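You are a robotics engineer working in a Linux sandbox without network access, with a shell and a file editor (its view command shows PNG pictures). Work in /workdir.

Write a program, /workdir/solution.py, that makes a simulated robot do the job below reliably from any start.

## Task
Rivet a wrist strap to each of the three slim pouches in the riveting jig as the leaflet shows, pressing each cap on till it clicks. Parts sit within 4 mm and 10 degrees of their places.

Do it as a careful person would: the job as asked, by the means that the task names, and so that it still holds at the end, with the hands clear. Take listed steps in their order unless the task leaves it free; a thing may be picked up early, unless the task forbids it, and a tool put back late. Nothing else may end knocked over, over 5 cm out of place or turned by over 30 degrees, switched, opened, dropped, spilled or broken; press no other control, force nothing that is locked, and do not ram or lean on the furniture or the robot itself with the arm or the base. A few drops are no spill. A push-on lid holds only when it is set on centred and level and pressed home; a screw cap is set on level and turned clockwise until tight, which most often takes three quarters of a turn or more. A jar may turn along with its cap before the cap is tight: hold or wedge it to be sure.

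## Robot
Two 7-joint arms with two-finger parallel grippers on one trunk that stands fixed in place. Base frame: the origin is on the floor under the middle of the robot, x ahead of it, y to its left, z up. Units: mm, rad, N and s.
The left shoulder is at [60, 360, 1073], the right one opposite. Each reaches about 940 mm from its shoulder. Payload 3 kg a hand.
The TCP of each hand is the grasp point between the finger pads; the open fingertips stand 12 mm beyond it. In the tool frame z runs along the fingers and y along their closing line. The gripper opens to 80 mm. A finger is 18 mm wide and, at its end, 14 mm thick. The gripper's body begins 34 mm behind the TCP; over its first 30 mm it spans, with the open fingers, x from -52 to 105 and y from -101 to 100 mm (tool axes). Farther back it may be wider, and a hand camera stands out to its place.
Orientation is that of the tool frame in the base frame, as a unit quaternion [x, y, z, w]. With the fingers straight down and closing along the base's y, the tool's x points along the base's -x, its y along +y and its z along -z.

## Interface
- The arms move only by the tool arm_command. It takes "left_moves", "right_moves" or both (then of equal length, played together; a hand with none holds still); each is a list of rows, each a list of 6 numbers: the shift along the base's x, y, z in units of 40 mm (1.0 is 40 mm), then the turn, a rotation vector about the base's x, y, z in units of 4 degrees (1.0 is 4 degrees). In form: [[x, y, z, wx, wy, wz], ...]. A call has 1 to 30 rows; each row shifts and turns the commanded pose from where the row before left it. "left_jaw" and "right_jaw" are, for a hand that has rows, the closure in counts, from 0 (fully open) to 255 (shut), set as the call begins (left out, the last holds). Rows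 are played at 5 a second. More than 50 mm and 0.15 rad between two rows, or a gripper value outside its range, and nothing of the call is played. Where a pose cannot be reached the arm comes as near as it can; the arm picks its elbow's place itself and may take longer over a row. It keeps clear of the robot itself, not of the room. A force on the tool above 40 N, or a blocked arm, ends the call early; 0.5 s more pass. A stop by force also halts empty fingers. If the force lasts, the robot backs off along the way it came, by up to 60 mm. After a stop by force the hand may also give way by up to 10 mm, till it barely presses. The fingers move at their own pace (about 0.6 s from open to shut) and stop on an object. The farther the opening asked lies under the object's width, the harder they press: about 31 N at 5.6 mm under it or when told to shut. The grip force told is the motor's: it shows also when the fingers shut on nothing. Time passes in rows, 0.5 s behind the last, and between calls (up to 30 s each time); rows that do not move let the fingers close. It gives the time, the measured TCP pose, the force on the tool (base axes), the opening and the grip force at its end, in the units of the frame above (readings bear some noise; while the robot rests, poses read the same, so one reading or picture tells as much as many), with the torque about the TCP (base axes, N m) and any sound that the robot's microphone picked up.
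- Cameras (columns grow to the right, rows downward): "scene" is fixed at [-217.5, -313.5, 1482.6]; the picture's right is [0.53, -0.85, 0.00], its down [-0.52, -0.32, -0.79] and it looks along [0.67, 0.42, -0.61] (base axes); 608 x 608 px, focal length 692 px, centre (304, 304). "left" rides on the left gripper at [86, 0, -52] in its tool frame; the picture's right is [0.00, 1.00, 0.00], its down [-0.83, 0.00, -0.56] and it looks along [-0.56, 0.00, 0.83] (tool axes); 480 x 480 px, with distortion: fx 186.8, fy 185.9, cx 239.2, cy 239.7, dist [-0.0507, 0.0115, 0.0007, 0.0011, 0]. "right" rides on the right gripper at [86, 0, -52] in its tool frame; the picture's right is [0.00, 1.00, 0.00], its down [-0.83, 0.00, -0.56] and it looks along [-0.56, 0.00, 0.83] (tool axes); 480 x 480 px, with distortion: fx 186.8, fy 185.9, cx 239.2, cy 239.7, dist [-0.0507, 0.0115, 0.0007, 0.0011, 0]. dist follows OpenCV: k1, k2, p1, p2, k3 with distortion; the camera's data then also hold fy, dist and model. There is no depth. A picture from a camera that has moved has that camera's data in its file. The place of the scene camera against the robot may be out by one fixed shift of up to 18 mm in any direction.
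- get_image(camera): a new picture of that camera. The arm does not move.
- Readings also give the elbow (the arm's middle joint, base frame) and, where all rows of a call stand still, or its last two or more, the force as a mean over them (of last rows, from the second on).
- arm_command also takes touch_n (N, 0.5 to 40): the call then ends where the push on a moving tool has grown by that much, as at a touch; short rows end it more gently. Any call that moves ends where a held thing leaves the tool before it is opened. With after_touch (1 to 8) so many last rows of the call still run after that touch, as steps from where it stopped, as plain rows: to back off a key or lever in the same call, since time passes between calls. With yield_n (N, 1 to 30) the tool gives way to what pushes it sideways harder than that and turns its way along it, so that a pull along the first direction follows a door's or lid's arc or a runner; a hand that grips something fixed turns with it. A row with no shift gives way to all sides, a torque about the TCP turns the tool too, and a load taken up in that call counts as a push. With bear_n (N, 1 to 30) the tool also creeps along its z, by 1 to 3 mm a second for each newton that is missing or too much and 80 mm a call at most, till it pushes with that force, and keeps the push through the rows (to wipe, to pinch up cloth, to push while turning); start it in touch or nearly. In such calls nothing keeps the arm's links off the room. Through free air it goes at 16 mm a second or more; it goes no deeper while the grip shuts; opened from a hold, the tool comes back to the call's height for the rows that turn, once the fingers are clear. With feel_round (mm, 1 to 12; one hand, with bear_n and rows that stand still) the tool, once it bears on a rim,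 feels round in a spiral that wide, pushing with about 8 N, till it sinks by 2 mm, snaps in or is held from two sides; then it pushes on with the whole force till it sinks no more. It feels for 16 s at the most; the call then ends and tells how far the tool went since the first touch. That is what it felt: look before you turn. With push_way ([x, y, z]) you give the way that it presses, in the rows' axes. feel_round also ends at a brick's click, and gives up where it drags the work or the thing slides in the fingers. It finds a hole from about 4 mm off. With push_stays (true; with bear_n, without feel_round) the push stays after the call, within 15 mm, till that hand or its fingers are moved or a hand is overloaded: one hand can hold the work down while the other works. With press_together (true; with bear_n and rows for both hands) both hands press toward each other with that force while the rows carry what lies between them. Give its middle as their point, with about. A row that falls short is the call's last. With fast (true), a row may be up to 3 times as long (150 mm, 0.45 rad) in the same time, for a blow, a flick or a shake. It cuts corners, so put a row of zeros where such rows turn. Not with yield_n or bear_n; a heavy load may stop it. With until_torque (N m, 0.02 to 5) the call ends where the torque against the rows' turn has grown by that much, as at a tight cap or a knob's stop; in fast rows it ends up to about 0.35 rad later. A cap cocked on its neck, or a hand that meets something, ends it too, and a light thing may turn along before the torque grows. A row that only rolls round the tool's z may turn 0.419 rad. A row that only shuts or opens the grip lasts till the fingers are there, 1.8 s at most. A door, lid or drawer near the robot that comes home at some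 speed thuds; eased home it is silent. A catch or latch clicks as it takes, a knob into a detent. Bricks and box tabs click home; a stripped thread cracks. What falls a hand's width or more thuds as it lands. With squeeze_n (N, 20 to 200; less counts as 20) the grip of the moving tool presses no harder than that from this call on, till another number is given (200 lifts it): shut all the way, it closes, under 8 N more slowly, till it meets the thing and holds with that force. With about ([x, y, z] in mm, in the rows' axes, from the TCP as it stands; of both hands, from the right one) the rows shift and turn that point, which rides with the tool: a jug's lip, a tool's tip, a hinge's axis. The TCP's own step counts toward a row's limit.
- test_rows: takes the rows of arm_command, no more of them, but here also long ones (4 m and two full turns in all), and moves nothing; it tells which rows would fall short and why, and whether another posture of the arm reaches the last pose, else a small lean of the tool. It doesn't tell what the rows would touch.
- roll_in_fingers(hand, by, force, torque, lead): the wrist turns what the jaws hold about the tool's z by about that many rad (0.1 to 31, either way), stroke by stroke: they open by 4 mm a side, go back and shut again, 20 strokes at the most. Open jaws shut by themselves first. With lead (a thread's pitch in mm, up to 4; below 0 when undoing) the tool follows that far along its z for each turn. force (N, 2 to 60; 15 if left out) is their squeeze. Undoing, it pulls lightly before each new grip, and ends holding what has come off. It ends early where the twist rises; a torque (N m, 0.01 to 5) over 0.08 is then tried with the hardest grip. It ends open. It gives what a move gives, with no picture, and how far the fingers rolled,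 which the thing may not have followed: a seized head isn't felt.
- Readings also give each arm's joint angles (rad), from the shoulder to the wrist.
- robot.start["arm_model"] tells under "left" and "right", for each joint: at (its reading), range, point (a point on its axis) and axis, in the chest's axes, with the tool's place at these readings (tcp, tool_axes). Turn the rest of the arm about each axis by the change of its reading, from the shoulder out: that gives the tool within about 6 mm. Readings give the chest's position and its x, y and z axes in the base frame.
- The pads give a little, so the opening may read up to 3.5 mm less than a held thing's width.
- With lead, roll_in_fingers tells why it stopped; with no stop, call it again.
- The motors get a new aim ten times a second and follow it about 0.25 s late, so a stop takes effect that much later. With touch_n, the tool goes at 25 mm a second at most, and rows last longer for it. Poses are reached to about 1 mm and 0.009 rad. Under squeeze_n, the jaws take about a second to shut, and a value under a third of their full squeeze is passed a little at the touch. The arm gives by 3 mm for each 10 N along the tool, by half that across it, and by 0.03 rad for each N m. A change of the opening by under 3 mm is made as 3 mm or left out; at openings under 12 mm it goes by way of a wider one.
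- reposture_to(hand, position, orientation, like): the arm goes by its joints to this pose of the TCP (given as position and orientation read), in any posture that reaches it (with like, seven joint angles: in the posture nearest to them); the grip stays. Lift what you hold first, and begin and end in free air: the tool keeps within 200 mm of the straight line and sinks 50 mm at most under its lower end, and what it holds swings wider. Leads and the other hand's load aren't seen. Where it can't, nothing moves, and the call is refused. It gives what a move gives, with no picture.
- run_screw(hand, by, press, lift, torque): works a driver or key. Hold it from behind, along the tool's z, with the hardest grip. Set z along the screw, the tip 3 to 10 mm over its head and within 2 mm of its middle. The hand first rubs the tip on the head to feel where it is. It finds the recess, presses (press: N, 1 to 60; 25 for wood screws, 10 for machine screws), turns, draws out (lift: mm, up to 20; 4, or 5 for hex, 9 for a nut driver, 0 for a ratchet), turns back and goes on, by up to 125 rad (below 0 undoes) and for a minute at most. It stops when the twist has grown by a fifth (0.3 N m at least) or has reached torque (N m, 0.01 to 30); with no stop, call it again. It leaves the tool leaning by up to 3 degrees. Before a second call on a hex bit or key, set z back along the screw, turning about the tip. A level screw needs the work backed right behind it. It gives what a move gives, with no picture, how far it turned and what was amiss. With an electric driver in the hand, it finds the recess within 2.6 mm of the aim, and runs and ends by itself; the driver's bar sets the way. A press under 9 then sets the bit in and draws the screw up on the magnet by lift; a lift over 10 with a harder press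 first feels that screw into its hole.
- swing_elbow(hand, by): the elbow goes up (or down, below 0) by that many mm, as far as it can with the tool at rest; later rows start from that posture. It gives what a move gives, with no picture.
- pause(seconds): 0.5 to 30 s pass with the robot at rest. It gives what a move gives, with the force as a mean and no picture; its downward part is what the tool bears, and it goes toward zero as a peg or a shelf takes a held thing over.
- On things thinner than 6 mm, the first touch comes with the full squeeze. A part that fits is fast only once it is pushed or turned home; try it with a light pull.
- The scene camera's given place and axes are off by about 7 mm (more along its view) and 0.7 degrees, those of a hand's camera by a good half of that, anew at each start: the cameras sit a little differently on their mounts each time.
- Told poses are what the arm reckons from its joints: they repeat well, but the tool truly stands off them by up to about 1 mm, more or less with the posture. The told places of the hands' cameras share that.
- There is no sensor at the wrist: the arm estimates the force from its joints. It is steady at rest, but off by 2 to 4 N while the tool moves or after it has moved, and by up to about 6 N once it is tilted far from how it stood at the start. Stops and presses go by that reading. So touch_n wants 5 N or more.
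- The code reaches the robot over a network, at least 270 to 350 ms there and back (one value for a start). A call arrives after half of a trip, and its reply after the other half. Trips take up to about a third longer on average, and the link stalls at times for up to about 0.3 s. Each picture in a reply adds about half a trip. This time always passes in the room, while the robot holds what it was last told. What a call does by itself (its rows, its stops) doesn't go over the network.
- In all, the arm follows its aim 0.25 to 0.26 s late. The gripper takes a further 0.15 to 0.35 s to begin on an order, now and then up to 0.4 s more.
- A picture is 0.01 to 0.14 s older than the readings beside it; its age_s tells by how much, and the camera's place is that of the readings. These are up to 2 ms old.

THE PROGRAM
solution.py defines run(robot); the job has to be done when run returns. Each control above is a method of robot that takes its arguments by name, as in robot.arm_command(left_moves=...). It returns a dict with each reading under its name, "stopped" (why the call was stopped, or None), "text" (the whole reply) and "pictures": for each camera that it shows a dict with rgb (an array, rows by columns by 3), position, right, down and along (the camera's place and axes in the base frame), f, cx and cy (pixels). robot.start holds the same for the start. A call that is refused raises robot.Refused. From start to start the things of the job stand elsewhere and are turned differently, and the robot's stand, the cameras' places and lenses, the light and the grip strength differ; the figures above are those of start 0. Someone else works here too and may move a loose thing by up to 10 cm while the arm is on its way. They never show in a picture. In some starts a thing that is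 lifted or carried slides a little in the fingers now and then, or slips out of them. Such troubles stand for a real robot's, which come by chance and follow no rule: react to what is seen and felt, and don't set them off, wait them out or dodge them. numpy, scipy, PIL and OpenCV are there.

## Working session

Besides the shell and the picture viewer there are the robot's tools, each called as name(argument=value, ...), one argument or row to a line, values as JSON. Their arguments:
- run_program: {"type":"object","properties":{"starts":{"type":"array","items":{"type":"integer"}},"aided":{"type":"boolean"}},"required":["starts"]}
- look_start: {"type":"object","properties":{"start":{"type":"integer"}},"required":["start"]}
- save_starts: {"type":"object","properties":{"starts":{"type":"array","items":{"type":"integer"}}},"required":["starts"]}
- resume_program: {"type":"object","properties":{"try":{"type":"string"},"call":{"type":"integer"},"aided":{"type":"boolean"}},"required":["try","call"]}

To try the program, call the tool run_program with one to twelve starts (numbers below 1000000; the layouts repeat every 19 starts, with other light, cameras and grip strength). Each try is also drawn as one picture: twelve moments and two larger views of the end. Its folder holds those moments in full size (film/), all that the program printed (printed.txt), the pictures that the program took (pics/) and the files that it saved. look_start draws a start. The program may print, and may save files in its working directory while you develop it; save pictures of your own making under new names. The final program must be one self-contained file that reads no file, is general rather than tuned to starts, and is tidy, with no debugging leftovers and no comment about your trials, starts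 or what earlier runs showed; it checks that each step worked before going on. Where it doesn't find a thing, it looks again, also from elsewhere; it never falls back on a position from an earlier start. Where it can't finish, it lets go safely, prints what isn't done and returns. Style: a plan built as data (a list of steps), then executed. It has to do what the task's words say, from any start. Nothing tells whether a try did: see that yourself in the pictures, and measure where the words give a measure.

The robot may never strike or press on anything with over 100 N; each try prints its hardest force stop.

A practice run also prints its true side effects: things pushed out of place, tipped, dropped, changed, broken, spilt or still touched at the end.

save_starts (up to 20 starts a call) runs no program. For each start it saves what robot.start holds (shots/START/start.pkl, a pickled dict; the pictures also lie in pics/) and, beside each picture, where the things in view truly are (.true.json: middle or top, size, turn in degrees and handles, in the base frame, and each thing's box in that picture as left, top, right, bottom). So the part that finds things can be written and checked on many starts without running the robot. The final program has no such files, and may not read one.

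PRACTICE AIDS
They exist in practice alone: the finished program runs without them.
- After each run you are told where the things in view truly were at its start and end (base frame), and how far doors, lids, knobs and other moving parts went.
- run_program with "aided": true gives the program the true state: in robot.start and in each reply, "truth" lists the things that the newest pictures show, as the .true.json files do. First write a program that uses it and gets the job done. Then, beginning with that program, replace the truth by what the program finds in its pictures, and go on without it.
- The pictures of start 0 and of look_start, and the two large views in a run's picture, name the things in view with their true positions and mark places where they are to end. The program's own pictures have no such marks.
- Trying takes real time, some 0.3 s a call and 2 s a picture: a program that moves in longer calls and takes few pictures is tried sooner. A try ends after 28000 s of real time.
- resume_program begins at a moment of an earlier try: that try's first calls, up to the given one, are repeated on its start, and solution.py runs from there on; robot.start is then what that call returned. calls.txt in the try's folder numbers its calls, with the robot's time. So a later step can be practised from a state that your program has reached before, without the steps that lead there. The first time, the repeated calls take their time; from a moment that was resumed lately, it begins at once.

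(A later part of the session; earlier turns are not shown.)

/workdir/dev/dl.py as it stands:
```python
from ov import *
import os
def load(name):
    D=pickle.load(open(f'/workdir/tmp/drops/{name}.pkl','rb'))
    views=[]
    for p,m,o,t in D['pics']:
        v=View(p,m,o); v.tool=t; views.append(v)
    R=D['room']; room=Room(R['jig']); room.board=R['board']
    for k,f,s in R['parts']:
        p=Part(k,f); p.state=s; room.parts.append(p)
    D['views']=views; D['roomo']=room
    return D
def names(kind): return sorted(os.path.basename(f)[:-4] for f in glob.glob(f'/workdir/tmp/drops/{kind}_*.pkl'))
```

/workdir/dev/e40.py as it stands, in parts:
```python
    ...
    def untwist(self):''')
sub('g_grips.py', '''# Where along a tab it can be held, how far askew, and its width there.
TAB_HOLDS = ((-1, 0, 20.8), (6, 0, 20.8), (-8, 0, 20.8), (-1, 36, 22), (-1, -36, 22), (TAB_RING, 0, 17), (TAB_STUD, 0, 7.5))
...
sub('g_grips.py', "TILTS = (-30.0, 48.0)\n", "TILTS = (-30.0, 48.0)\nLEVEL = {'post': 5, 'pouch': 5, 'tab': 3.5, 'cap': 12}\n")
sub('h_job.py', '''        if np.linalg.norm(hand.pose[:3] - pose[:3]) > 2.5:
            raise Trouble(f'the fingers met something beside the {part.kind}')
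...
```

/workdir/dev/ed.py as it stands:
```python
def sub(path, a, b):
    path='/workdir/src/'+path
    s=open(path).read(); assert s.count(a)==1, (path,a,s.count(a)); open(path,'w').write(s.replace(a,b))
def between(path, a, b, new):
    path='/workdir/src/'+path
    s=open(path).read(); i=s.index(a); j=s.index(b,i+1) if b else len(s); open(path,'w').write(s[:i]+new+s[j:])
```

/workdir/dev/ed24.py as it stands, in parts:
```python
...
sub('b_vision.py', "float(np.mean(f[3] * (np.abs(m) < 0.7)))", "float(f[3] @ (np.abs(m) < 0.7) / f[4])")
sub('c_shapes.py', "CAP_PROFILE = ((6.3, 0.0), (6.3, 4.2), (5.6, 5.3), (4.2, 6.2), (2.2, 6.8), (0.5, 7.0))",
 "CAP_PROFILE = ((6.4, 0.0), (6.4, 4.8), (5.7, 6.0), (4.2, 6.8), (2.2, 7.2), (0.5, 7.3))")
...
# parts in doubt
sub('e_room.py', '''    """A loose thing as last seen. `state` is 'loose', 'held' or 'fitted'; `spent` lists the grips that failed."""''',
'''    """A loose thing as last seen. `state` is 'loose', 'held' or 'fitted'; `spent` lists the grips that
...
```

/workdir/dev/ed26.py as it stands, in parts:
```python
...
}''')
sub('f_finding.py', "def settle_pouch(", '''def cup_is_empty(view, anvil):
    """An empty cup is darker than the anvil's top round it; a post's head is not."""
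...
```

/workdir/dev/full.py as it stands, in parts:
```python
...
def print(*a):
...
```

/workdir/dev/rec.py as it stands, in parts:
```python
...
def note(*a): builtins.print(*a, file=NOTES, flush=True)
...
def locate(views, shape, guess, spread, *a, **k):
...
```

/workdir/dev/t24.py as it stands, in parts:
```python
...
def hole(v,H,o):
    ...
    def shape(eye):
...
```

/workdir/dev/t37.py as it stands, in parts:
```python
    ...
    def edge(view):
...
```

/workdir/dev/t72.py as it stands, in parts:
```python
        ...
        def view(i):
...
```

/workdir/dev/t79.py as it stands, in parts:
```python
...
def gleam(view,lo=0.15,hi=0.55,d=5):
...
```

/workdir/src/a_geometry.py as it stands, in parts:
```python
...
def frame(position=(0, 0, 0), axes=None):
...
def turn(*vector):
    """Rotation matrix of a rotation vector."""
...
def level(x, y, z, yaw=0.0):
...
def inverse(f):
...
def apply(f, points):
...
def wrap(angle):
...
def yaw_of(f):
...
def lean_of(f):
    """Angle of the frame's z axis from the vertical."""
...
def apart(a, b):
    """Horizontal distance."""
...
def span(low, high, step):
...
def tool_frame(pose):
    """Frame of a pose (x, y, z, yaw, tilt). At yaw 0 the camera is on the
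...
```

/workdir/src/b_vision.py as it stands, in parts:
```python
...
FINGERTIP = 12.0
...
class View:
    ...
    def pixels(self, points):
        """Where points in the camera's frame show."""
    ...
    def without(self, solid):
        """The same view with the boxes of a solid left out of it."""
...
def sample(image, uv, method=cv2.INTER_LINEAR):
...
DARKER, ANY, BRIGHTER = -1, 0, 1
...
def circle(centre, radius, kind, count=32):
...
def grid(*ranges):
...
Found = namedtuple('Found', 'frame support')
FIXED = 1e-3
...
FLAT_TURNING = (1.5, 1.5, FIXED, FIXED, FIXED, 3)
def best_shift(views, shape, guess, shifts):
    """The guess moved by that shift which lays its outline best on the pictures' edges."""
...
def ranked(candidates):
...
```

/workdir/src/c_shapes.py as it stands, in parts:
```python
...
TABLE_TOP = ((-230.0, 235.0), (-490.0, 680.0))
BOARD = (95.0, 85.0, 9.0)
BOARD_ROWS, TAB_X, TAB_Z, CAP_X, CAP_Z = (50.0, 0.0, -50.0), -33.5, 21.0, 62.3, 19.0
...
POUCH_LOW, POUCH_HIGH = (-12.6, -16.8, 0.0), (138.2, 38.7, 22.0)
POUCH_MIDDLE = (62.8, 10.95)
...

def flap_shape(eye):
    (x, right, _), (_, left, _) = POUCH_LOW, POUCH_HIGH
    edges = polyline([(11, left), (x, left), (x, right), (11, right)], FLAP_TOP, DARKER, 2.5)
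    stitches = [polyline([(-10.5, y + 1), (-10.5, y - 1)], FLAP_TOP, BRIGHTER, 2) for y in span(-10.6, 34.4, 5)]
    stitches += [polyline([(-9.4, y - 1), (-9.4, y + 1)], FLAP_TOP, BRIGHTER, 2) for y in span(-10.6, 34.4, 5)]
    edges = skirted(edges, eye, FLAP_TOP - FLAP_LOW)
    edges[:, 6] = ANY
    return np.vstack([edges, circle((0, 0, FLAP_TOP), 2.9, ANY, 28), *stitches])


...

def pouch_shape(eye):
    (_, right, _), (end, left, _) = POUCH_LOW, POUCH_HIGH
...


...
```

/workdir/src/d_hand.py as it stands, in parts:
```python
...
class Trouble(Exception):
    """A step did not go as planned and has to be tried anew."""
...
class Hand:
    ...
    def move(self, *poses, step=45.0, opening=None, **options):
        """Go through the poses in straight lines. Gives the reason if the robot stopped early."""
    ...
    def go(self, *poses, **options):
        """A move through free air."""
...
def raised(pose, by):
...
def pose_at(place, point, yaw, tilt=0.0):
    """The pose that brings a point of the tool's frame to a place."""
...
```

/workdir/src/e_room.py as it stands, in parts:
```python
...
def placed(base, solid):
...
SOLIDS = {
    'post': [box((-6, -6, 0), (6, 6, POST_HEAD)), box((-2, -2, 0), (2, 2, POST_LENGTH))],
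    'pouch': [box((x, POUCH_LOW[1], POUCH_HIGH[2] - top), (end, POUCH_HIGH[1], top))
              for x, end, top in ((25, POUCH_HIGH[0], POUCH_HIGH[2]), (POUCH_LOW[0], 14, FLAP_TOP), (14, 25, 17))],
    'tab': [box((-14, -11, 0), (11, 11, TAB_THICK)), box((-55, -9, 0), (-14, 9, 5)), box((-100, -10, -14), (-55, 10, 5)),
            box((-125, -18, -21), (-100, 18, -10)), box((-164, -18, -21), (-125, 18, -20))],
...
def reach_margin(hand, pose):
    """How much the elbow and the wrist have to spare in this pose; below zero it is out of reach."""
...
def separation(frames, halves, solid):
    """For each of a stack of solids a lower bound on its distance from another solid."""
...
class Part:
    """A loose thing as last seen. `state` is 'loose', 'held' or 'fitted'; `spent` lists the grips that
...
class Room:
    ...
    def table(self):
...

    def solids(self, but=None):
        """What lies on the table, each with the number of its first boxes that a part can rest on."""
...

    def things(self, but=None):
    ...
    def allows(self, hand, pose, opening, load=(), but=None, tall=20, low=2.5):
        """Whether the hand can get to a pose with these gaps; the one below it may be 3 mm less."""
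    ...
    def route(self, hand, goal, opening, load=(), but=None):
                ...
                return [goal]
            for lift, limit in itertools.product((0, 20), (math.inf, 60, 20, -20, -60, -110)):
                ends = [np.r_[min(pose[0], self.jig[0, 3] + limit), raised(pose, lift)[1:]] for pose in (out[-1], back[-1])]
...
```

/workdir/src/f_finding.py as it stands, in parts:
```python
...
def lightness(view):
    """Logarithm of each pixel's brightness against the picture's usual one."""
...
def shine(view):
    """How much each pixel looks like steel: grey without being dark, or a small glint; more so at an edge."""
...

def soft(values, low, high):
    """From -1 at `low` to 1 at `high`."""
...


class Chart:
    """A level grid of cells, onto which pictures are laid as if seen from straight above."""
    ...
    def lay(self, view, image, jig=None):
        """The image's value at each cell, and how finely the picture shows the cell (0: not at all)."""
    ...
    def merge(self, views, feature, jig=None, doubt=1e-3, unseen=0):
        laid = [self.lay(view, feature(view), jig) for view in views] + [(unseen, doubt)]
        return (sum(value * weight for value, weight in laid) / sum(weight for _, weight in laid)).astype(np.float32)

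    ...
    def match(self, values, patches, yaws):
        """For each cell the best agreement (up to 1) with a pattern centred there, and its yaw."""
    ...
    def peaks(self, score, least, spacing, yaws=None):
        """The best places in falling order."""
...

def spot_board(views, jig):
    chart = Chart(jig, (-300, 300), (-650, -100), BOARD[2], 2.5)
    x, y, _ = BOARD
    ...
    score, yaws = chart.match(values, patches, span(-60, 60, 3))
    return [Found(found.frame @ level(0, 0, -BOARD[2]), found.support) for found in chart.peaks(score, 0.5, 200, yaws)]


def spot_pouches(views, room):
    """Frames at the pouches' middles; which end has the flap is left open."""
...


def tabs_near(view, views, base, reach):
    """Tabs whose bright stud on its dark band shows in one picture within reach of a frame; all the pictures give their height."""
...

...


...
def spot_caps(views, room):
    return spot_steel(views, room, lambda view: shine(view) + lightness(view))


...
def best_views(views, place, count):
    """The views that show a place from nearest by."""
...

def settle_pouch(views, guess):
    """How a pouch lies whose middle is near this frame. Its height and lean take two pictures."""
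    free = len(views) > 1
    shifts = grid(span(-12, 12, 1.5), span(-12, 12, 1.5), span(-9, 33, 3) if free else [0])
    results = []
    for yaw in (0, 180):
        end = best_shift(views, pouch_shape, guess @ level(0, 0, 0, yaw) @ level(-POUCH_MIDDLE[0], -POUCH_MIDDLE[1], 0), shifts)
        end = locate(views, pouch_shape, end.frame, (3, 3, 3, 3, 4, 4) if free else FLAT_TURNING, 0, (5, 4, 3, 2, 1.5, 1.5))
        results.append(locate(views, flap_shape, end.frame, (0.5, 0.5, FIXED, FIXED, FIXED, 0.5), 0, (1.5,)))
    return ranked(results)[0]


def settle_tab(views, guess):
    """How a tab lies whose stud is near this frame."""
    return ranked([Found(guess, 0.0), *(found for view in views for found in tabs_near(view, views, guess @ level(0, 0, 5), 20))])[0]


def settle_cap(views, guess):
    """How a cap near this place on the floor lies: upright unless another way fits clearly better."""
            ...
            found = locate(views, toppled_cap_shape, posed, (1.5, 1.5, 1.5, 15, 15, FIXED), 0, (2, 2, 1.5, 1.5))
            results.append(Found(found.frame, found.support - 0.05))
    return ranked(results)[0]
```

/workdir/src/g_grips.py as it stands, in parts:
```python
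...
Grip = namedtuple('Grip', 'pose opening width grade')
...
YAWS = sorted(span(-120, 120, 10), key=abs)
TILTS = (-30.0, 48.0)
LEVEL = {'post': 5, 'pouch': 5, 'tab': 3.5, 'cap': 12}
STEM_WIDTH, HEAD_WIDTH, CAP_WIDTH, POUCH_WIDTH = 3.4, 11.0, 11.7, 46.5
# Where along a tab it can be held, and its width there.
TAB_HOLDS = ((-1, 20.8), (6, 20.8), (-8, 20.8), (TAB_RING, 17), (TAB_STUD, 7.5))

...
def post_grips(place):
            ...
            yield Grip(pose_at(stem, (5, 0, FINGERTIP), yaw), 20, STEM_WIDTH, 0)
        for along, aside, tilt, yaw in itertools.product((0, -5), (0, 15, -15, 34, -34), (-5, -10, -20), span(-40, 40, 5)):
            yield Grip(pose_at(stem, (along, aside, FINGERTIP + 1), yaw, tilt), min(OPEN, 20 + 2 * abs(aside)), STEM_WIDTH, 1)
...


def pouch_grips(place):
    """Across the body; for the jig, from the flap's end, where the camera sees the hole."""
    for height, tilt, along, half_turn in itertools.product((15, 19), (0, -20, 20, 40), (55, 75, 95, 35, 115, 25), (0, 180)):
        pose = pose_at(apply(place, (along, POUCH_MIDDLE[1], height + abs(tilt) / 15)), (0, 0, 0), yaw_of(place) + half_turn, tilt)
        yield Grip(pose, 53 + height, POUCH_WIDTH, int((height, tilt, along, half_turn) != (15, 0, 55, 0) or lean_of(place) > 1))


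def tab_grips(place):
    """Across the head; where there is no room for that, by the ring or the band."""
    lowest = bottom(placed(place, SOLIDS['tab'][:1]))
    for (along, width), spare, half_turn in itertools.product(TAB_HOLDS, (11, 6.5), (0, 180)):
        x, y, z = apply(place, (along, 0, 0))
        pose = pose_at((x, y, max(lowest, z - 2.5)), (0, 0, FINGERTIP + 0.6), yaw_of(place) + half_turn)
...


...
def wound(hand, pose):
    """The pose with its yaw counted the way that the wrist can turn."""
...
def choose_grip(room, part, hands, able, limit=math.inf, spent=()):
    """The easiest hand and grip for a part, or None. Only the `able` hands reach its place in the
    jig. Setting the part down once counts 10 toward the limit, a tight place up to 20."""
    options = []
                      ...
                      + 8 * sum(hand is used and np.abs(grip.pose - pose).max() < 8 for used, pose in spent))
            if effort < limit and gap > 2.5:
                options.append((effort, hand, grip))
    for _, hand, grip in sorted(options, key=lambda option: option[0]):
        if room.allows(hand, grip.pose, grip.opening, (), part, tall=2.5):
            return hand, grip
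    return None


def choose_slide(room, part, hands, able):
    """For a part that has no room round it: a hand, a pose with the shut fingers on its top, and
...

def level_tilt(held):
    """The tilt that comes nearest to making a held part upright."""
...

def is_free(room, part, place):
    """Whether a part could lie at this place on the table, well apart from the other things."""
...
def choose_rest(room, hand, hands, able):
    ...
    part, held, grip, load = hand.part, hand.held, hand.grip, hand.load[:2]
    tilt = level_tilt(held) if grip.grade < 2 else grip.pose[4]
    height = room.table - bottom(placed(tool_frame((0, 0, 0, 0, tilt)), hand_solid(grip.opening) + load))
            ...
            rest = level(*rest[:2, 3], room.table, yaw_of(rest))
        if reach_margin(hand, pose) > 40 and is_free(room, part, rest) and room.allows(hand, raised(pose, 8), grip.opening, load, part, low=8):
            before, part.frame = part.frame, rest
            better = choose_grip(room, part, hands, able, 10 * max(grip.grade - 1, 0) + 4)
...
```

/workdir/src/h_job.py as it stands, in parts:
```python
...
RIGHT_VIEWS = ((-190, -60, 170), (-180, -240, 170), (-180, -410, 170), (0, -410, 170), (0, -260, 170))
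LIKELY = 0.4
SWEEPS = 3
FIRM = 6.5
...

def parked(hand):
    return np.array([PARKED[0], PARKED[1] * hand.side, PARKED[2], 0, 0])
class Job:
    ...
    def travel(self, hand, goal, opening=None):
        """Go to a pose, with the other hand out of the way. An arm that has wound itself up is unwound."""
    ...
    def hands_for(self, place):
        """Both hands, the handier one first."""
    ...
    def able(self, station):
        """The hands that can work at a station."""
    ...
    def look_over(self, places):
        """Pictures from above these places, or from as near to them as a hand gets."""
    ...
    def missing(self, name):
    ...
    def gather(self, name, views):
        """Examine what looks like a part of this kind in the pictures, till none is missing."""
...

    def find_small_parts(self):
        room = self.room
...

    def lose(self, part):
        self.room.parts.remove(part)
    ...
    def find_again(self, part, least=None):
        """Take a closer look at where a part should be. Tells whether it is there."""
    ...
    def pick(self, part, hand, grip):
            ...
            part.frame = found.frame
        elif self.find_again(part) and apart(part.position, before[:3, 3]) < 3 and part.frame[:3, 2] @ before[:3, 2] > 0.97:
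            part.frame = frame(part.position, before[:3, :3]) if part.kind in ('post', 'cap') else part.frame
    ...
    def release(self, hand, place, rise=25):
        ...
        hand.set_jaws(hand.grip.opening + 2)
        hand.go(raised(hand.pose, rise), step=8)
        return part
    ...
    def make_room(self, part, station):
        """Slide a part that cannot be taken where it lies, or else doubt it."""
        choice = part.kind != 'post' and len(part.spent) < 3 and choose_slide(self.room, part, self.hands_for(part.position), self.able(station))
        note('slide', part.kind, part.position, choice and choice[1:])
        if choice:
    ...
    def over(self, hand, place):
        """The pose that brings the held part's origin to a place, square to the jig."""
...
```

View /workdir/tmp/a.png

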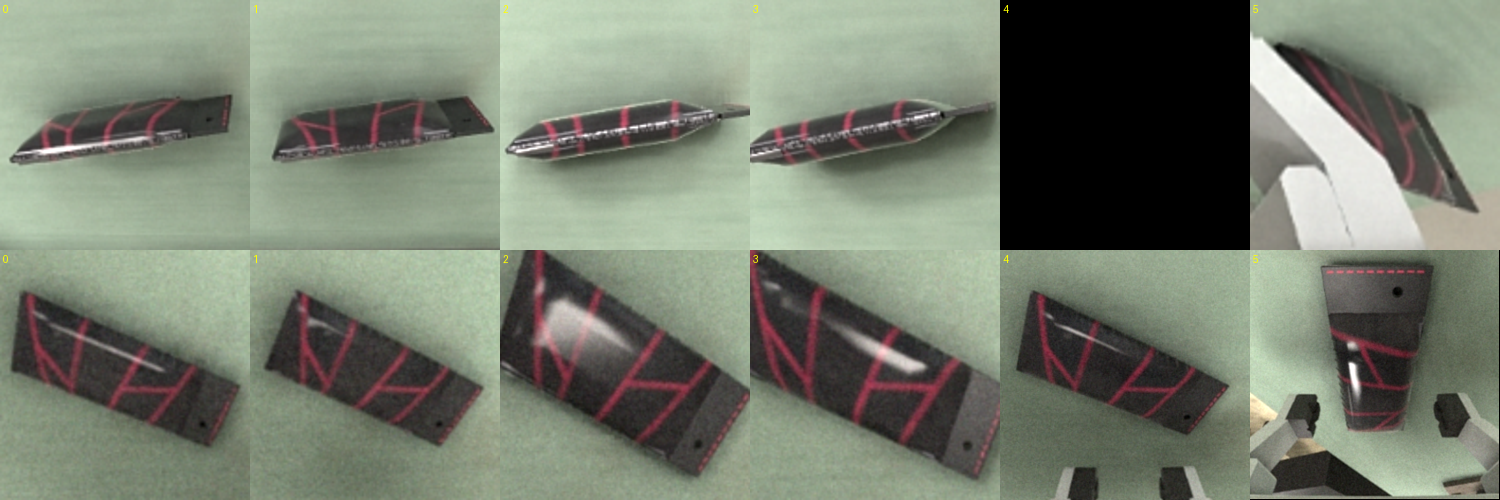

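```bash
cd /workdir/dev && cp -r ../src ../tmp/src_v29 && cat > e41.py <<'EOF'
from ed import *
# ---- shapes
sub('c_shapes.py','''def flap_shape(eye):
''','''def two_faced(shape):
    """A pouch's back is the mirror image of its face."""
    def either(eye):
        if eye[2] > POUCH_HIGH[2] / 2:
            return shape(eye)
        return shape(apply(TURNED_OVER, eye) * (1, -1, 1) + (0, 2 * POUCH_MIDDLE[1], 0)) * (1, 1, -1, -1, -1, 1, 1) + (0, 0, POUCH_HIGH[2], 0, 0, 0, 0)
    return either


@two_faced
def flap_shape(eye):
''')
sub('c_shapes.py','''        return shape(apply(TURNED_OVER, eye) * (1, -1, 1) + (0, 2 * POUCH_MIDDLE[1], 0)) * (1, 1, -1, -1, -1, 1, 1) + (0, 0, POUCH_HIGH[2], 0, 0, 0, 0)
''','''        outline = shape(eye * (1, 1, -1) + (0, 0, POUCH_HIGH[2])) * (1, 1, -1, -1, -1, 1, 1)
        outline[:, 2] += POUCH_HIGH[2]
        return outline
''')
sub('c_shapes.py','def pouch_shape(eye):','@two_faced\ndef pouch_shape(eye):')
# ---- finding
sub('f_finding.py','''def soft(values''','''def gleam(view):
    """How much a white highlight close by stands out."""
    white = cv2.GaussianBlur(view.rgb.min(-1), (0, 0), 1.0)
    around = np.maximum(cv2.medianBlur(white.astype(np.uint8), 21), np.median(white[view.hidden == 0]))
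    return soft(cv2.dilate(np.log((white + 4) / (around + 4.0)), np.ones((7, 7), np.uint8)), 0.05, 0.5)


def soft(values''')
sub('f_finding.py','lambda view: shine(view) + lightness(view))','lambda view: 0.5 * shine(view) + 1.5 * gleam(view))')
between('f_finding.py','def spot_pouches','def tabs_near','''def spot_bars(views, room, height, half_width, gap=0):
    """Frames under the middles of dark things as long as a pouch; which end has the flap is left open."""
    chart = Chart(room.jig, *TABLE_TOP, height, 2.5)
    half = np.array([(POUCH_HIGH[0] - POUCH_LOW[0]) / 2 - gap, half_width])
    patches = [(-half - gap - 10, half + gap + 10, -1), (-half - gap, half + gap, 0), (-half, half, 1)]
    score, yaws = chart.match(chart.merge(views, pouch_colour, room.jig, unseen=-0.5), patches, span(-90, 86, 4))
    return [Found(found.frame @ level(0, 0, -height), found.support) for found in chart.peaks(score, 0.45, 45, yaws)]


def new_to(room, views):
    """The views with the known pouches and the tabs left out."""
    known = [piece for part in room.parts if part.kind in ('pouch', 'tab') for piece in part.solid]
    return [view.without(known) for view in views]


def spot_pouches(views, room):
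    """Those that lie beside a known pouch show best without it, those that lie on it only with it."""
    spots = [spot_bars(these, room, 16, (POUCH_HIGH[1] - POUCH_LOW[1]) / 2) for these in (new_to(room, views), views)]
    return ranked(spots[0] + [b for b in spots[1] if all(apart(a.frame[:3, 3], b.frame[:3, 3]) > 10 for a in spots[0])])


def spot_standing(views, room):
    """Pouches that stand on a long edge."""
    return spot_bars(new_to(room, views), room, 35, 8, 14)


''')
between('f_finding.py','def settle_pouch','def settle_tab','''def settle_pouch(views, guess):
    """How a pouch lies whose middle is near this frame, on its back or on its face. Its height and lean take two pictures."""
    free = len(views) > 1
    shifts = grid(span(-12, 12, 1.5), span(-12, 12, 1.5), span(-9, 33, 3) if free else [0])
    centre = np.array([*POUCH_MIDDLE, POUCH_HIGH[2] / 2])
    results = []
    for yaw, roll in itertools.product((0, 180), (0, 180)):
        end = best_shift(views, pouch_shape, guess @ level(0, 0, centre[2], yaw) @ frame(axes=turn(roll, 0, 0)) @ frame(-centre), shifts)
        end = locate(views, pouch_shape, end.frame, (3, 3, 3, 3, 4, 4) if free else FLAT_TURNING, 0, (5, 4, 3, 2, 1.5, 1.5))
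        end = locate(views, flap_shape, end.frame, (0.5, 0.5, FIXED, FIXED, FIXED, 0.5), 0, (1.5,))
        results.append(Found(end.frame, end.support - 0.04 * bool(roll)))
    return ranked(results)[0]


''')
sub('f_finding.py','''def settle_cap(''','''def is_bright(views, place):
    """Whether there is a white highlight at a place."""
    def whiteness(view):
        disc = apply(inverse(view.camera), place) + np.vstack([circle((0, 0, 0), radius, ANY, 16)[:, :3] for radius in (1, 2, 3, 4)])
        return np.percentile(sample(view.smooth, view.pixels(disc)[None]).min(-1), 90) / np.median(view.smooth[view.hidden == 0, 1])
    return np.median([whiteness(view) for view in views]) > 1.13


def settle_cap(''')
sub('f_finding.py','''            results.append(Found(found.frame, found.support - 0.05))
    return ranked(results)[0]''','''            results.append(Found(found.frame, found.support - 0.05))
    return ranked(Found(place, support * is_bright(views, apply(place, (0, 0, 3.5)))) for place, support in results)[0]''')
# ---- room
sub('e_room.py','itertools.product((0, 20), (math.inf','itertools.product((0, 20, 60), (math.inf')
sub('e_room.py','''    def solids(self, but=None):''','''    def on_board(self, part):
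        return self.board is not None and (np.abs(apply(inverse(self.board), part.position)[:2]) < BOARD[:2]).all()

    def solids(self, but=None):''')
# ---- grips
sub('g_grips.py','(-5, -10, -20), span(-40, 40, 5)','(-3, -6, -10, -20), span(-40, 40, 5)')
sub('g_grips.py','((-1, 20.8), (6, 20.8), (-8, 20.8),','((-1, 20.8), (5, 20.8), (8.5, 20.8), (-8, 20.8),')
between('g_grips.py','def pouch_grips','def tab_grips','''def pouch_grips(place):
    """Across the body; for the jig, from the flap's end, where the camera sees the hole. One that
    lies on its face is taken by the far end, so that the hand can tip it over its flap."""
    for choice in [*itertools.product((15, 19), (0, -20, 20, 40), (55, 75, 95, 35, 115, 25), (0, 180)), FLIPPING_GRIP]:
        height, tilt, along, half_turn = choice
        middle = apply(place, (along, POUCH_MIDDLE[1], POUCH_HIGH[2] / 2))
        pose = np.r_[middle + (0, 0, height - POUCH_HIGH[2] / 2 + abs(tilt) / 15), yaw_of(place) + half_turn, tilt]
        grade = 1 + (choice != FLIPPING_GRIP) if lean_of(place) > 90 else int(choice != (15, 0, 55, 0) or lean_of(place) > 1)
        yield Grip(pose, 53 + height, POUCH_WIDTH, grade)


''')
sub('g_grips.py',"TILTS = (-30.0, 48.0)\n","TILTS, FLIPPING_TILT = (-30.0, 48.0), -70.0\nFLIPPING_GRIP = (15, 45, 108, 0)\n")
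sub('g_grips.py','''            if effort < limit and gap > 2.5:
                options.append((effort, hand, grip))
    for _, hand, grip in sorted(options, key=lambda option: option[0]):
        if room.allows(hand, grip.pose, grip.opening, (), part, tall=2.5):
            return hand, grip
    return None
''','''            if effort < limit and gap > -1.5:
                options.append((effort, hand, grip))
    for tall, low in ((2.5, 2.5), (-1.5, 0.3))[:1 + (limit == math.inf)]:
        for _, hand, grip in sorted(options, key=lambda option: option[0]):
            if room.allows(hand, grip.pose, grip.opening, (), part, tall, low):
                return hand, grip
    return None
''')
sub('g_grips.py',"jig. Setting the part down once counts 10 toward the limit, a tight place up to 20.","jig. Setting the part down once counts 10 toward the limit, a tight place up to 25; without a\n    limit, the hand may go where it has next to no room.")
between('g_grips.py','def level_tilt','def is_free','''def level_tilt(part, held):
    """The tilt that comes nearest to making a held part upright."""
    lowest = FLIPPING_TILT if part.kind == 'pouch' else TILTS[0]
    return float(np.clip(math.degrees(math.atan2(held[0, 2], -held[2, 2])), lowest, TILTS[1]))


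def withdrawn(pose, rise):
    """Where the open fingers go from a part: up, or back if it has to fall over toward the hand."""
    return np.r_[apply(tool_frame(pose), (0, 0, -70)), pose[3:]] if pose[4] < FLIPPING_TILT + 15 else raised(pose, rise)


''')
sub('g_grips.py','tilt = level_tilt(held) if','tilt = level_tilt(part, held) if')
sub('g_grips.py','''        if reach_margin(hand, pose) > 40 and is_free(room, part, rest) and room.allows(hand, raised(pose, 8), grip.opening, load, part, low=8):
''','''        if reach_margin(hand, pose) > 40 and is_free(room, part, rest) and room.allows(hand, raised(pose, 8), grip.opening, load, part, low=8) \\
                and room.allows(hand, withdrawn(pose, 25), grip.opening, (), part, tall=10):
''')
sub('g_grips.py','''def level_tilt(''','''def choose_sweep(room, hands, place):
    """For a pouch that stands on its edge: a hand and the poses between which its shut fingers push it over; else None."""
    def space(side):
        pieces = placed(place @ level(-POUCH_MIDDLE[0], 45 * side - POUCH_MIDDLE[1], 12), SOLIDS['pouch'])
        return separation(np.array([[middle for middle, _ in pieces]]), np.array([half for _, half in pieces]), room.things())[0]

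    for side, hand, yaw in itertools.product(sorted((1, -1), key=space, reverse=True), hands, (0, 180, 90, -90)):
        ends = [wound(hand, pose_at(apply(place, (0, side * y, 42)), (0, 0, FINGERTIP), yaw_of(place) + yaw)) for y in (-50, 25)]
        if abs(ends[0][3] - ends[1][3]) < 1 and all(room.allows(hand, pose, 0, tall=12) for pose in ends):
            return (hand, *ends)
    return None


def level_tilt(''')
# ---- job
sub('h_job.py','hand.go(raised(hand.pose, rise), step=8)','hand.go(withdrawn(hand.pose, rise), step=8)')
between('h_job.py','    def find_small_parts','    def lose(','''    def locate_board(self, views):
        for guess, _ in spot_board(views, self.room.jig):
            return locate(views, board_shape, guess, (3, 3, FIXED, FIXED, FIXED, 2), 0, (5, 4, 3, 2, 1.5)).frame
        raise Trouble('the board is not in sight')

    def find_small_parts(self):
        room = self.room
        views = self.look_over(apply(room.jig, RIGHT_VIEWS))
        room.board = self.locate_board(views)
        for y in BOARD_ROWS:
            room.parts += [Part('tab', room.board @ level(TAB_X, y, TAB_Z)), Part('cap', room.board @ level(CAP_X, y, CAP_Z))]
        self.gather('post', views)

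    def follow_board(self):
        """Find the board anew. If it has moved, so has all that lies on it; tells whether it has."""
        room = self.room
        board = self.locate_board(self.look_over(room.board[:3, 3] + np.array(BOARD_VIEWS)))
        change = board @ inverse(room.board)
        note('board', (board - room.board)[:3, 3], yaw_of(change))
        if apart(board[:3, 3], room.board[:3, 3]) < 3 and abs(yaw_of(change)) < 2:
            return False
        for part in filter(room.on_board, room.parts):
            part.frame = change @ part.frame
        room.board = board
        return True

    def scan(self, name, places):
        """Look for a missing part from these places. A pouch may first have to be pushed over."""
        views = self.look_over(places)
        self.gather(name, views)
        for place, _ in spot_standing(views, self.room)[:1] if name == 'pouch' and self.missing(name) else ():
            choice = choose_sweep(self.room, self.hands_for(place[:3, 3]), place)
            note('sweep', place[:3, 3], yaw_of(place), choice and choice[1:])
            if choice:
                hand, start, end = choice
                self.travel(hand, raised(start, 30), 0)
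                hand.move(start, end, raised(end, 30), step=5, touch_n=8)
                self.gather(name, self.look_over(place[:3, 3] + shift for shift in around(name)))

    def search(self, name, last=None):
        """Look for a part that is missing: round where it last was, then all over the table."""
        if self.missing(name) and last is not None:
            self.scan(name, np.r_[last[:2], self.room.table] + around(name))
        if self.missing(name) and self.sweeps[name] < SWEEPS:
            self.sweeps[name] += 1
            self.scan(name, apply(self.room.jig, [(x, y, around(name)[0, 2]) for y in span(560, -400, -160) for x in (-180, 0)]))

''')
sub('h_job.py','self.look_over(place[:3, 3] + shift for shift in around(name))','self.look_over(place[:3, 3] + around(name))')
sub('h_job.py','''def parked(hand):''','''def around(name):
    """Places of the camera, from a spot on the table, for seeing a part that lies near it."""
    return np.array([(x, y, 260 if name == 'pouch' else 170) for x, y in ((-110, 60), (-110, -60), (-10, -60), (-10, 60))], float)


def parked(hand):''')
sub('h_job.py','LIKELY = 0.4\n','BOARD_VIEWS = ((-140, 70, 200), (-140, -70, 200), (-20, 0, 200))\nLIKELY = 0.4\n')
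sub('h_job.py','''        elif self.find_again(part) and apart''','''        elif room.on_board(part) and self.follow_board():
            raise Trouble('the board has been moved')
        elif self.find_again(part) and apart''')
sub('h_job.py','''        """Slide a part that cannot be taken where it lies, or else doubt it."""
        choice = part.kind != 'post' and len(part.spent) < 3 and choose_slide(self.room, part, self.hands_for(part.position), self.able(station))
''','''        """Slide a part that cannot be taken where it lies, or else doubt it. The board would slide along with it."""
        slides = part.kind != 'post' and len(part.spent) < 3 and not self.room.on_board(part)
        choice = slides and choose_slide(self.room, part, self.hands_for(part.position), self.able(station))
''')
EOF
python e41.py && cat t66.py
```

```text
from dl import *
import time
for n in names('cap')+names('tab')+names('pouch'):
    D=load(n); kind=D['kind']; room=D['roomo']; t=sorted(D['truth'],key=lambda t:apart(t['centre'],D['at']))[0]; c=np.array(t['centre'],float)
    room.parts=[p for p in room.parts if p.state!='held']
    views=D['views'][:4]; t0=time.time()
    mid={'cap':(0,0,3.65),'tab':(-22,0,2.5),'pouch':(*POUCH_MIDDLE,11)}[kind]
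    sp={'cap':spot_steel,'tab':spot_tabs,'pouch':spot_pouches}[kind](views,room); print(n,[(round(apart(f.frame[:3,3],c)),round(f.support,2)) for f in sp[:4]],round(time.time()-t0,1),end=' ')
    g=min(sp,key=lambda f:apart(f.frame[:3,3],c)).frame if sp else None
    if g is None or apart(g[:3,3],c)>30: g=level(*c[:2],room.floor(c))
    vs=best_views(D['views'],c,3 if kind=='cap' else 2); t0=time.time()
    f={'cap':settle_cap,'tab':settle_tab,'pouch':settle_pouch}[kind](vs,g)
    print((apply(f.frame,mid)-c).round(1),round(wrap(yaw_of(f.frame)-t['yaw']+180)),'lean',round(lean_of(f.frame)),t['tilt'],round(f.support,2),round(time.time()-t0,1),[round(np.linalg.norm(v.camera[:3,3]-c)) for v in vs])
```

```bash
cd /workdir/dev && python - <<'EOF'
from ed import *
sub('h_job.py','''        for guess, _ in spot_board(views, self.room.jig):
            return locate(views, board_shape, guess, (3, 3, FIXED, FIXED, FIXED, 2), 0, (5, 4, 3, 2, 1.5)).frame
        raise Trouble('the board is not in sight')
''','XXX')
sub('h_job.py','''    def locate_board(self, views):
XXX
''','')
sub('h_job.py','''        room.board = self.locate_board(views)
''','''        room.board = locate_board(views, room.jig)
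        if room.board is None:
            raise Trouble('the board is not in sight')
''')
sub('h_job.py','''        board = self.locate_board(self.look_over(room.board[:3, 3] + np.array(BOARD_VIEWS)))
        change = board @ inverse(room.board)
        note('board', (board - room.board)[:3, 3], yaw_of(change))
        if apart(board[:3, 3], room.board[:3, 3]) < 3 and abs(yaw_of(change)) < 2:
            return False
        for part in filter(room.on_board, room.parts):
            part.frame = change @ part.frame
''','''        board = locate_board(self.look_over(room.board[:3, 3] + np.array(BOARD_VIEWS)), room.jig)
        note('board', board is not None and (board - room.board)[:3, 3])
        if board is None or apart(board[:3, 3], room.board[:3, 3]) < 3 and abs(yaw_of(board) - yaw_of(room.board)) < 2:
            return False
        for part in filter(room.on_board, room.parts):
            part.frame = board @ inverse(room.board) @ part.frame
''')
sub('f_finding.py','def spot_board(views, jig):\n','def locate_board(views, jig):\n    """The frame of the board that holds the tabs and caps, or None."""\n')
sub('f_finding.py','''    return [Found(found.frame @ level(0, 0, -BOARD[2]), found.support) for found in chart.peaks(score, 0.5, 200, yaws)]
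''','''    for top, _ in chart.peaks(score, 0.5, 200, yaws):
        return locate(views, board_shape, top @ level(0, 0, -BOARD[2]), (3, 3, FIXED, FIXED, FIXED, 2), 0, (5, 4, 3, 2, 1.5)).frame
    return None
''')
sub('f_finding.py','''        laid = [self.lay(view, feature(view), jig) for view in views] + [(unseen, doubt)]''','''        laid = [self.lay(view, feature(view), jig) for view in views] + [(np.full(self.points.shape[:2], unseen), doubt)]''')
EOF
cat > t81.py <<'EOF'
from dl import *
import time
for n in names('pouch'):
    D=load(n); room=D['roomo']; T=sorted(D['truth'],key=lambda t:apart(t['centre'],D['at']))
    room.parts=[p for p in room.parts if p.state!='held']
    known=[apply(p.frame,(*POUCH_MIDDLE,11)) for p in room.parts if p.kind=='pouch']
    T=[t for t in T if all(np.linalg.norm(t['centre']-k)>6 for k in known)] or T
    t=T[0]; c=np.array(t['centre'],float)
    views=D['views'][:4]; t0=time.time()
    sp=spot_pouches(views,room); st=spot_standing(views,room)
    print(n,[(round(apart(f.frame[:3,3],c)),round(f.support,2)) for f in sp[:4]],'standing',[(round(apart(f.frame[:3,3],c)),round(yaw_of(f.frame)),round(f.support,2)) for f in st[:2]],round(time.time()-t0,1),end=' ')
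    g=min(sp,key=lambda f:apart(f.frame[:3,3],c)).frame if sp else None
    if g is None or apart(g[:3,3],c)>30: g=level(*c[:2],room.table,t['yaw'])
    vs=best_views(D['views'],c,2); t0=time.time()
    f=settle_pouch(vs,g)
    print((apply(f.frame,(*POUCH_MIDDLE,11))-c).round(1),round(wrap(yaw_of(f.frame)-t['yaw']+180)),'lean',round(lean_of(f.frame)),t['tilt'],round(f.support,2),round(time.time()-t0,1))
EOF
python t81.py
```

```text
pouch_76_174 [(1, 0.83), (371, 0.52), (47, 0.48), (46, 0.46)] standing [(2, 74, 0.68)] 1.0 [0.  0.  0.7] 0 lean 180 180 0.81 1.0
pouch_81_177 [(1, 0.86), (310, 0.73), (216, 0.71), (47, 0.5)] standing [(8, 66, 0.75)] 1.0 [-0.4 -0.2  1.1] 1 lean 1 0 0.94 1.0
pouch_82_195 [(195, 0.68), (1, 0.66), (95, 0.64)] standing [(6, 10, 0.59)] 1.0 [ 0.3  0.1 -0. ] 0 lean 0 0 0.71 1.0
pouch_83_124 [(3, 0.86), (251, 0.76), (91, 0.72), (206, 0.5)] standing [(5, -6, 0.72), (221, -82, 0.51)] 1.0 [-0.1 -0.7 -1.5] 1 lean 2 0 0.81 1.0
pouch_83_143 [(2, 0.87), (113, 0.82), (198, 0.71), (45, 0.5)] standing [(4, -14, 0.74)] 0.9 [ 0.6 -0.6  0.5] 0 lean 0 0 0.82 1.0
pouch_84_113 [(233, 0.85), (2, 0.74), (384, 0.58), (212, 0.51)] standing [(6, -10, 0.63)] 0.9 [ 1.1 -1.1  0.3] 0 lean 1 0 0.94 1.0
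pouch_84_162 [(282, 0.84), (2, 0.83), (128, 0.74), (304, 0.5)] standing [(2, -50, 0.72), (125, 18, 0.63)] 1.0 [ 0.6 -0.1  1.7] 1 lean 6 5 0.87 0.9
pouch_85_207 [(3, 0.85), (178, 0.84), (202, 0.77), (43, 0.49)] standing [(7, 46, 0.74)] 1.0 [ 0.  -0.1  2.1] 1 lean 1 0 0.9 0.9
pouch_85_240 [(2, 0.85), (277, 0.79), (184, 0.78), (276, 0.48)] standing [(4, -74, 0.77)] 1.0 [ 0.5 -0.7  0.9] 0 lean 0 0 0.95 1.0
pouch_86_180 [(4, 0.81), (208, 0.71), (111, 0.7), (75, 0.49)] standing [(9, 62, 0.71)] 1.0 [-0.1 -1.   1.6] 1 lean 1 0 0.77 0.9
pouch_88_118 [(380, 0.76), (347, 0.47)] standing [] 0.8 [-12.  -12.  -31.8] -180 lean 0 0 nan 0.0
pouch_88_201 [(2, 0.59), (196, 0.58), (114, 0.51)] standing [(9, 10, 0.5), (119, -26, 0.49)] 1.0 [-0.4  0.4 -2.2] 0 lean 2 0 0.82 1.0
pouch_89_160 [(110, 0.85), (3, 0.84), (278, 0.81), (118, 0.49)] standing [(6, 30, 0.7)] 1.0 [ 0.3 -0.  -0.3] 0 lean 3 0 0.8 0.9
pouch_89_210 [(301, 0.8), (1, 0.79), (76, 0.64), (297, 0.45)] standing [(9, -2, 0.68)] 1.0 [ 0.6 -0.9  0.2] 0 lean 1 1 0.88 1.0
pouch_91_188 [(288, 0.8), (86, 0.75), (2, 0.73), (287, 0.47)] standing [(5, -14, 0.6)] 0.9 [-0.3 -0.1 -1.6] 0 lean 2 0 0.85 0.9
pouch_91_268 [(1, 0.84), (49, 0.49), (112, 0.46), (44, 0.45)] standing [(15, -6, 0.8), (59, 2, 0.47)] 0.9 [0.2 0.1 1.4] 1 lean 1 0 0.9 1.0
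pouch_92_152 [(1, 0.87), (142, 0.85), (290, 0.81), (154, 0.5)] standing [(7, 2, 0.71)] 0.9 [-13.5  -4.1  -6. ] -2 lean 170 0 0.14 0.9
pouch_92_256 [(2, 0.83), (276, 0.81), (84, 0.79), (259, 0.5)] standing [(8, 2, 0.73)] 1.0 [-0.4 -0.  -1.7] 0 lean 1 0 0.94 0.9
pouch_92_276 [(249, 0.8), (336, 0.51), (244, 0.48)] standing [(16, -82, 0.8), (29, -86, 0.55)] 0.9 [ -3.5   4.9 -28.8] -179 lean 2 90 0.31 1.0
numpy/_core/fromnumeric.py:3860: RuntimeWarning: Mean of empty slice.
  return _methods._mean(a, axis=axis, dtype=dtype,
numpy/_core/_methods.py:144: RuntimeWarning: invalid value encountered in scalar divide
  ret = ret.dtype.type(ret / rcount)
```

```bash
cd /workdir; wc -l src/*.py; cat dev/mk.sh; cat dev/full.py; cat dev/inject.py; cat dev/t81.py; ls; ls runs 2>/dev/null | tail -5
```

```text
   92 src/a_geometry.py
  269 src/b_vision.py
  176 src/c_shapes.py
  182 src/d_hand.py
  227 src/e_room.py
  291 src/f_finding.py
  207 src/g_grips.py
  496 src/h_job.py
   55 src/y_plan.py
 1995 total
#!/bin/bash
cd /workdir; cat src/[a-y]_*.py dev/rec.py "$@" > solution.py; python -m py_compile solution.py && wc -l solution.py
JOB = []
def snapshot(job): return dict(call=len(LOG), jig=job.room.jig, board=job.room.board, parts=[(p.kind, p.frame, p.state) for p in job.room.parts], hands=[(h.pose, h.mount, h.offset, h.bias) for h in job.hands])
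_run = run
_attempt = attempt
def attempt(job, robot, step):
    note('==', step.title, f'(call {len(LOG)})')
    JOB[:] = [job]
    if job.room: ROOMS.append(snapshot(job))
    return _attempt(job, robot, step)
_last = [None]
def print(*a):
    (note if a == _last[0] else say)(f'[{len(LOG)}]', *[str(x)[:230] for x in a]); _last[0] = a
def body(r):
    t0 = time.time()
    try:
        _run(r)
    finally:
        say('calls', len(LOG), 'pictures', sum(e[0] == 'get_image' for e in LOG), 'sim', LOG[-1][2].get('time_s'), 'real', round(time.time() - t0))
def run(robot): dev_run(robot, body)
# development only: lets a carried part go now and then, to exercise the recovery
import zlib
CHANCE = {'post': 0.1, 'pouch': 0.4, 'tab': 0.5, 'cap': 0.6}
_take, _send = Hand.take, Hand.send
_state = {'rng': None, 'left': None, 'count': Counter()}
def take(self, part, grip, centre):
    _take(self, part, grip, centre)
    if _state['rng'] is None:
        _state['rng'] = np.random.default_rng(zlib.crc32(np.asarray(self.robot.start['pictures']['scene']['rgb']).tobytes()))
    rng = _state['rng']
    _state['left'] = int(rng.integers(2, 26)) if rng.random() < CHANCE[part.kind] and _state['count'][part.kind] < 2 and not getattr(part, 'fell', 0) and grip.grade == 0 else None
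def send(self, rows, opening=None, **options):
    if self.part and _state['left'] is not None and np.abs(rows).max() > 0.1 and options.get('touch_n', 10) == 10:
        k = _state['left']
        if k < len(rows):
            _state['left'] = None; _state['count'][self.part.kind] += 1
            if k: _send(self, rows[:k], opening, **options)
            if self.part.kind == 'cap' and _state['rng'].random() < 0.5 and self.pose[0] < ROOMS[-1]['jig'][0, 3] + 10:
                axis = self.tool[:3, 1]
                _send(self, [(0, 0, 0.1, *(axis * 1.8))] * 6)
                rows = [STILL] * 30
            shut = 0 if self.part.kind == 'post' else self.grip.width - FIRM
            _send(self, (list(rows[k:k + 3]) + [STILL] * 3)[:4], self.grip.width + 9)
            _send(self, [STILL] * 3, shut)
            here = self.pose
            ROOMS.append(snapshot(JOB[0]))
            near = sorted((t for t in self.robot.truth or [] if self.part.kind in t['name'] and 'size' in t), key=lambda t: apart(t['centre'], here))
            say(f'[{len(LOG)}] INJECTED', self.part.kind, here[:3].round().tolist(), [(t['centre'], t['yaw'], t['tilt']) for t in near[:1]])
            return 'the held thing left the tool'
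        _state['left'] -= len(rows)
    return _send(self, rows, opening, **options)
Hand.take, Hand.send = take, send
from dl import *
import time
for n in names('pouch'):
    D=load(n); room=D['roomo']; T=sorted(D['truth'],key=lambda t:apart(t['centre'],D['at']))
    room.parts=[p for p in room.parts if p.state!='held']
    known=[apply(p.frame,(*POUCH_MIDDLE,11)) for p in room.parts if p.kind=='pouch']
    T=[t for t in T if all(np.linalg.norm(t['centre']-k)>6 for k in known)] or T
    t=T[0]; c=np.array(t['centre'],float)
    views=D['views'][:4]; t0=time.time()
    sp=spot_pouches(views,room); st=spot_standing(views,room)
    print(n,[(round(apart(f.frame[:3,3],c)),round(f.support,2)) for f in sp[:4]],'standing',[(round(apart(f.frame[:3,3],c)),round(yaw_of(f.frame)),round(f.support,2)) for f in st[:2]],round(time.time()-t0,1),end=' ')
    g=min(sp,key=lambda f:apart(f.frame[:3,3],c)).frame if sp else None
    if g is None or apart(g[:3,3],c)>30: g=level(*c[:2],room.table,t['yaw'])
    vs=best_views(D['views'],c,2); t0=time.time()
    f=settle_pouch(vs,g)
    print((apply(f.frame,(*POUCH_MIDDLE,11))-c).round(1),round(wrap(yaw_of(f.frame)-t['yaw']+180)),'lean',round(lean_of(f.frame)),t['tilt'],round(f.support,2),round(time.time()-t0,1))
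__pycache__
dev
pics
runs
shots
solution.py
src
start0
tmp
029_start107
029_start108
029_start109
029_start110
029_start111
```

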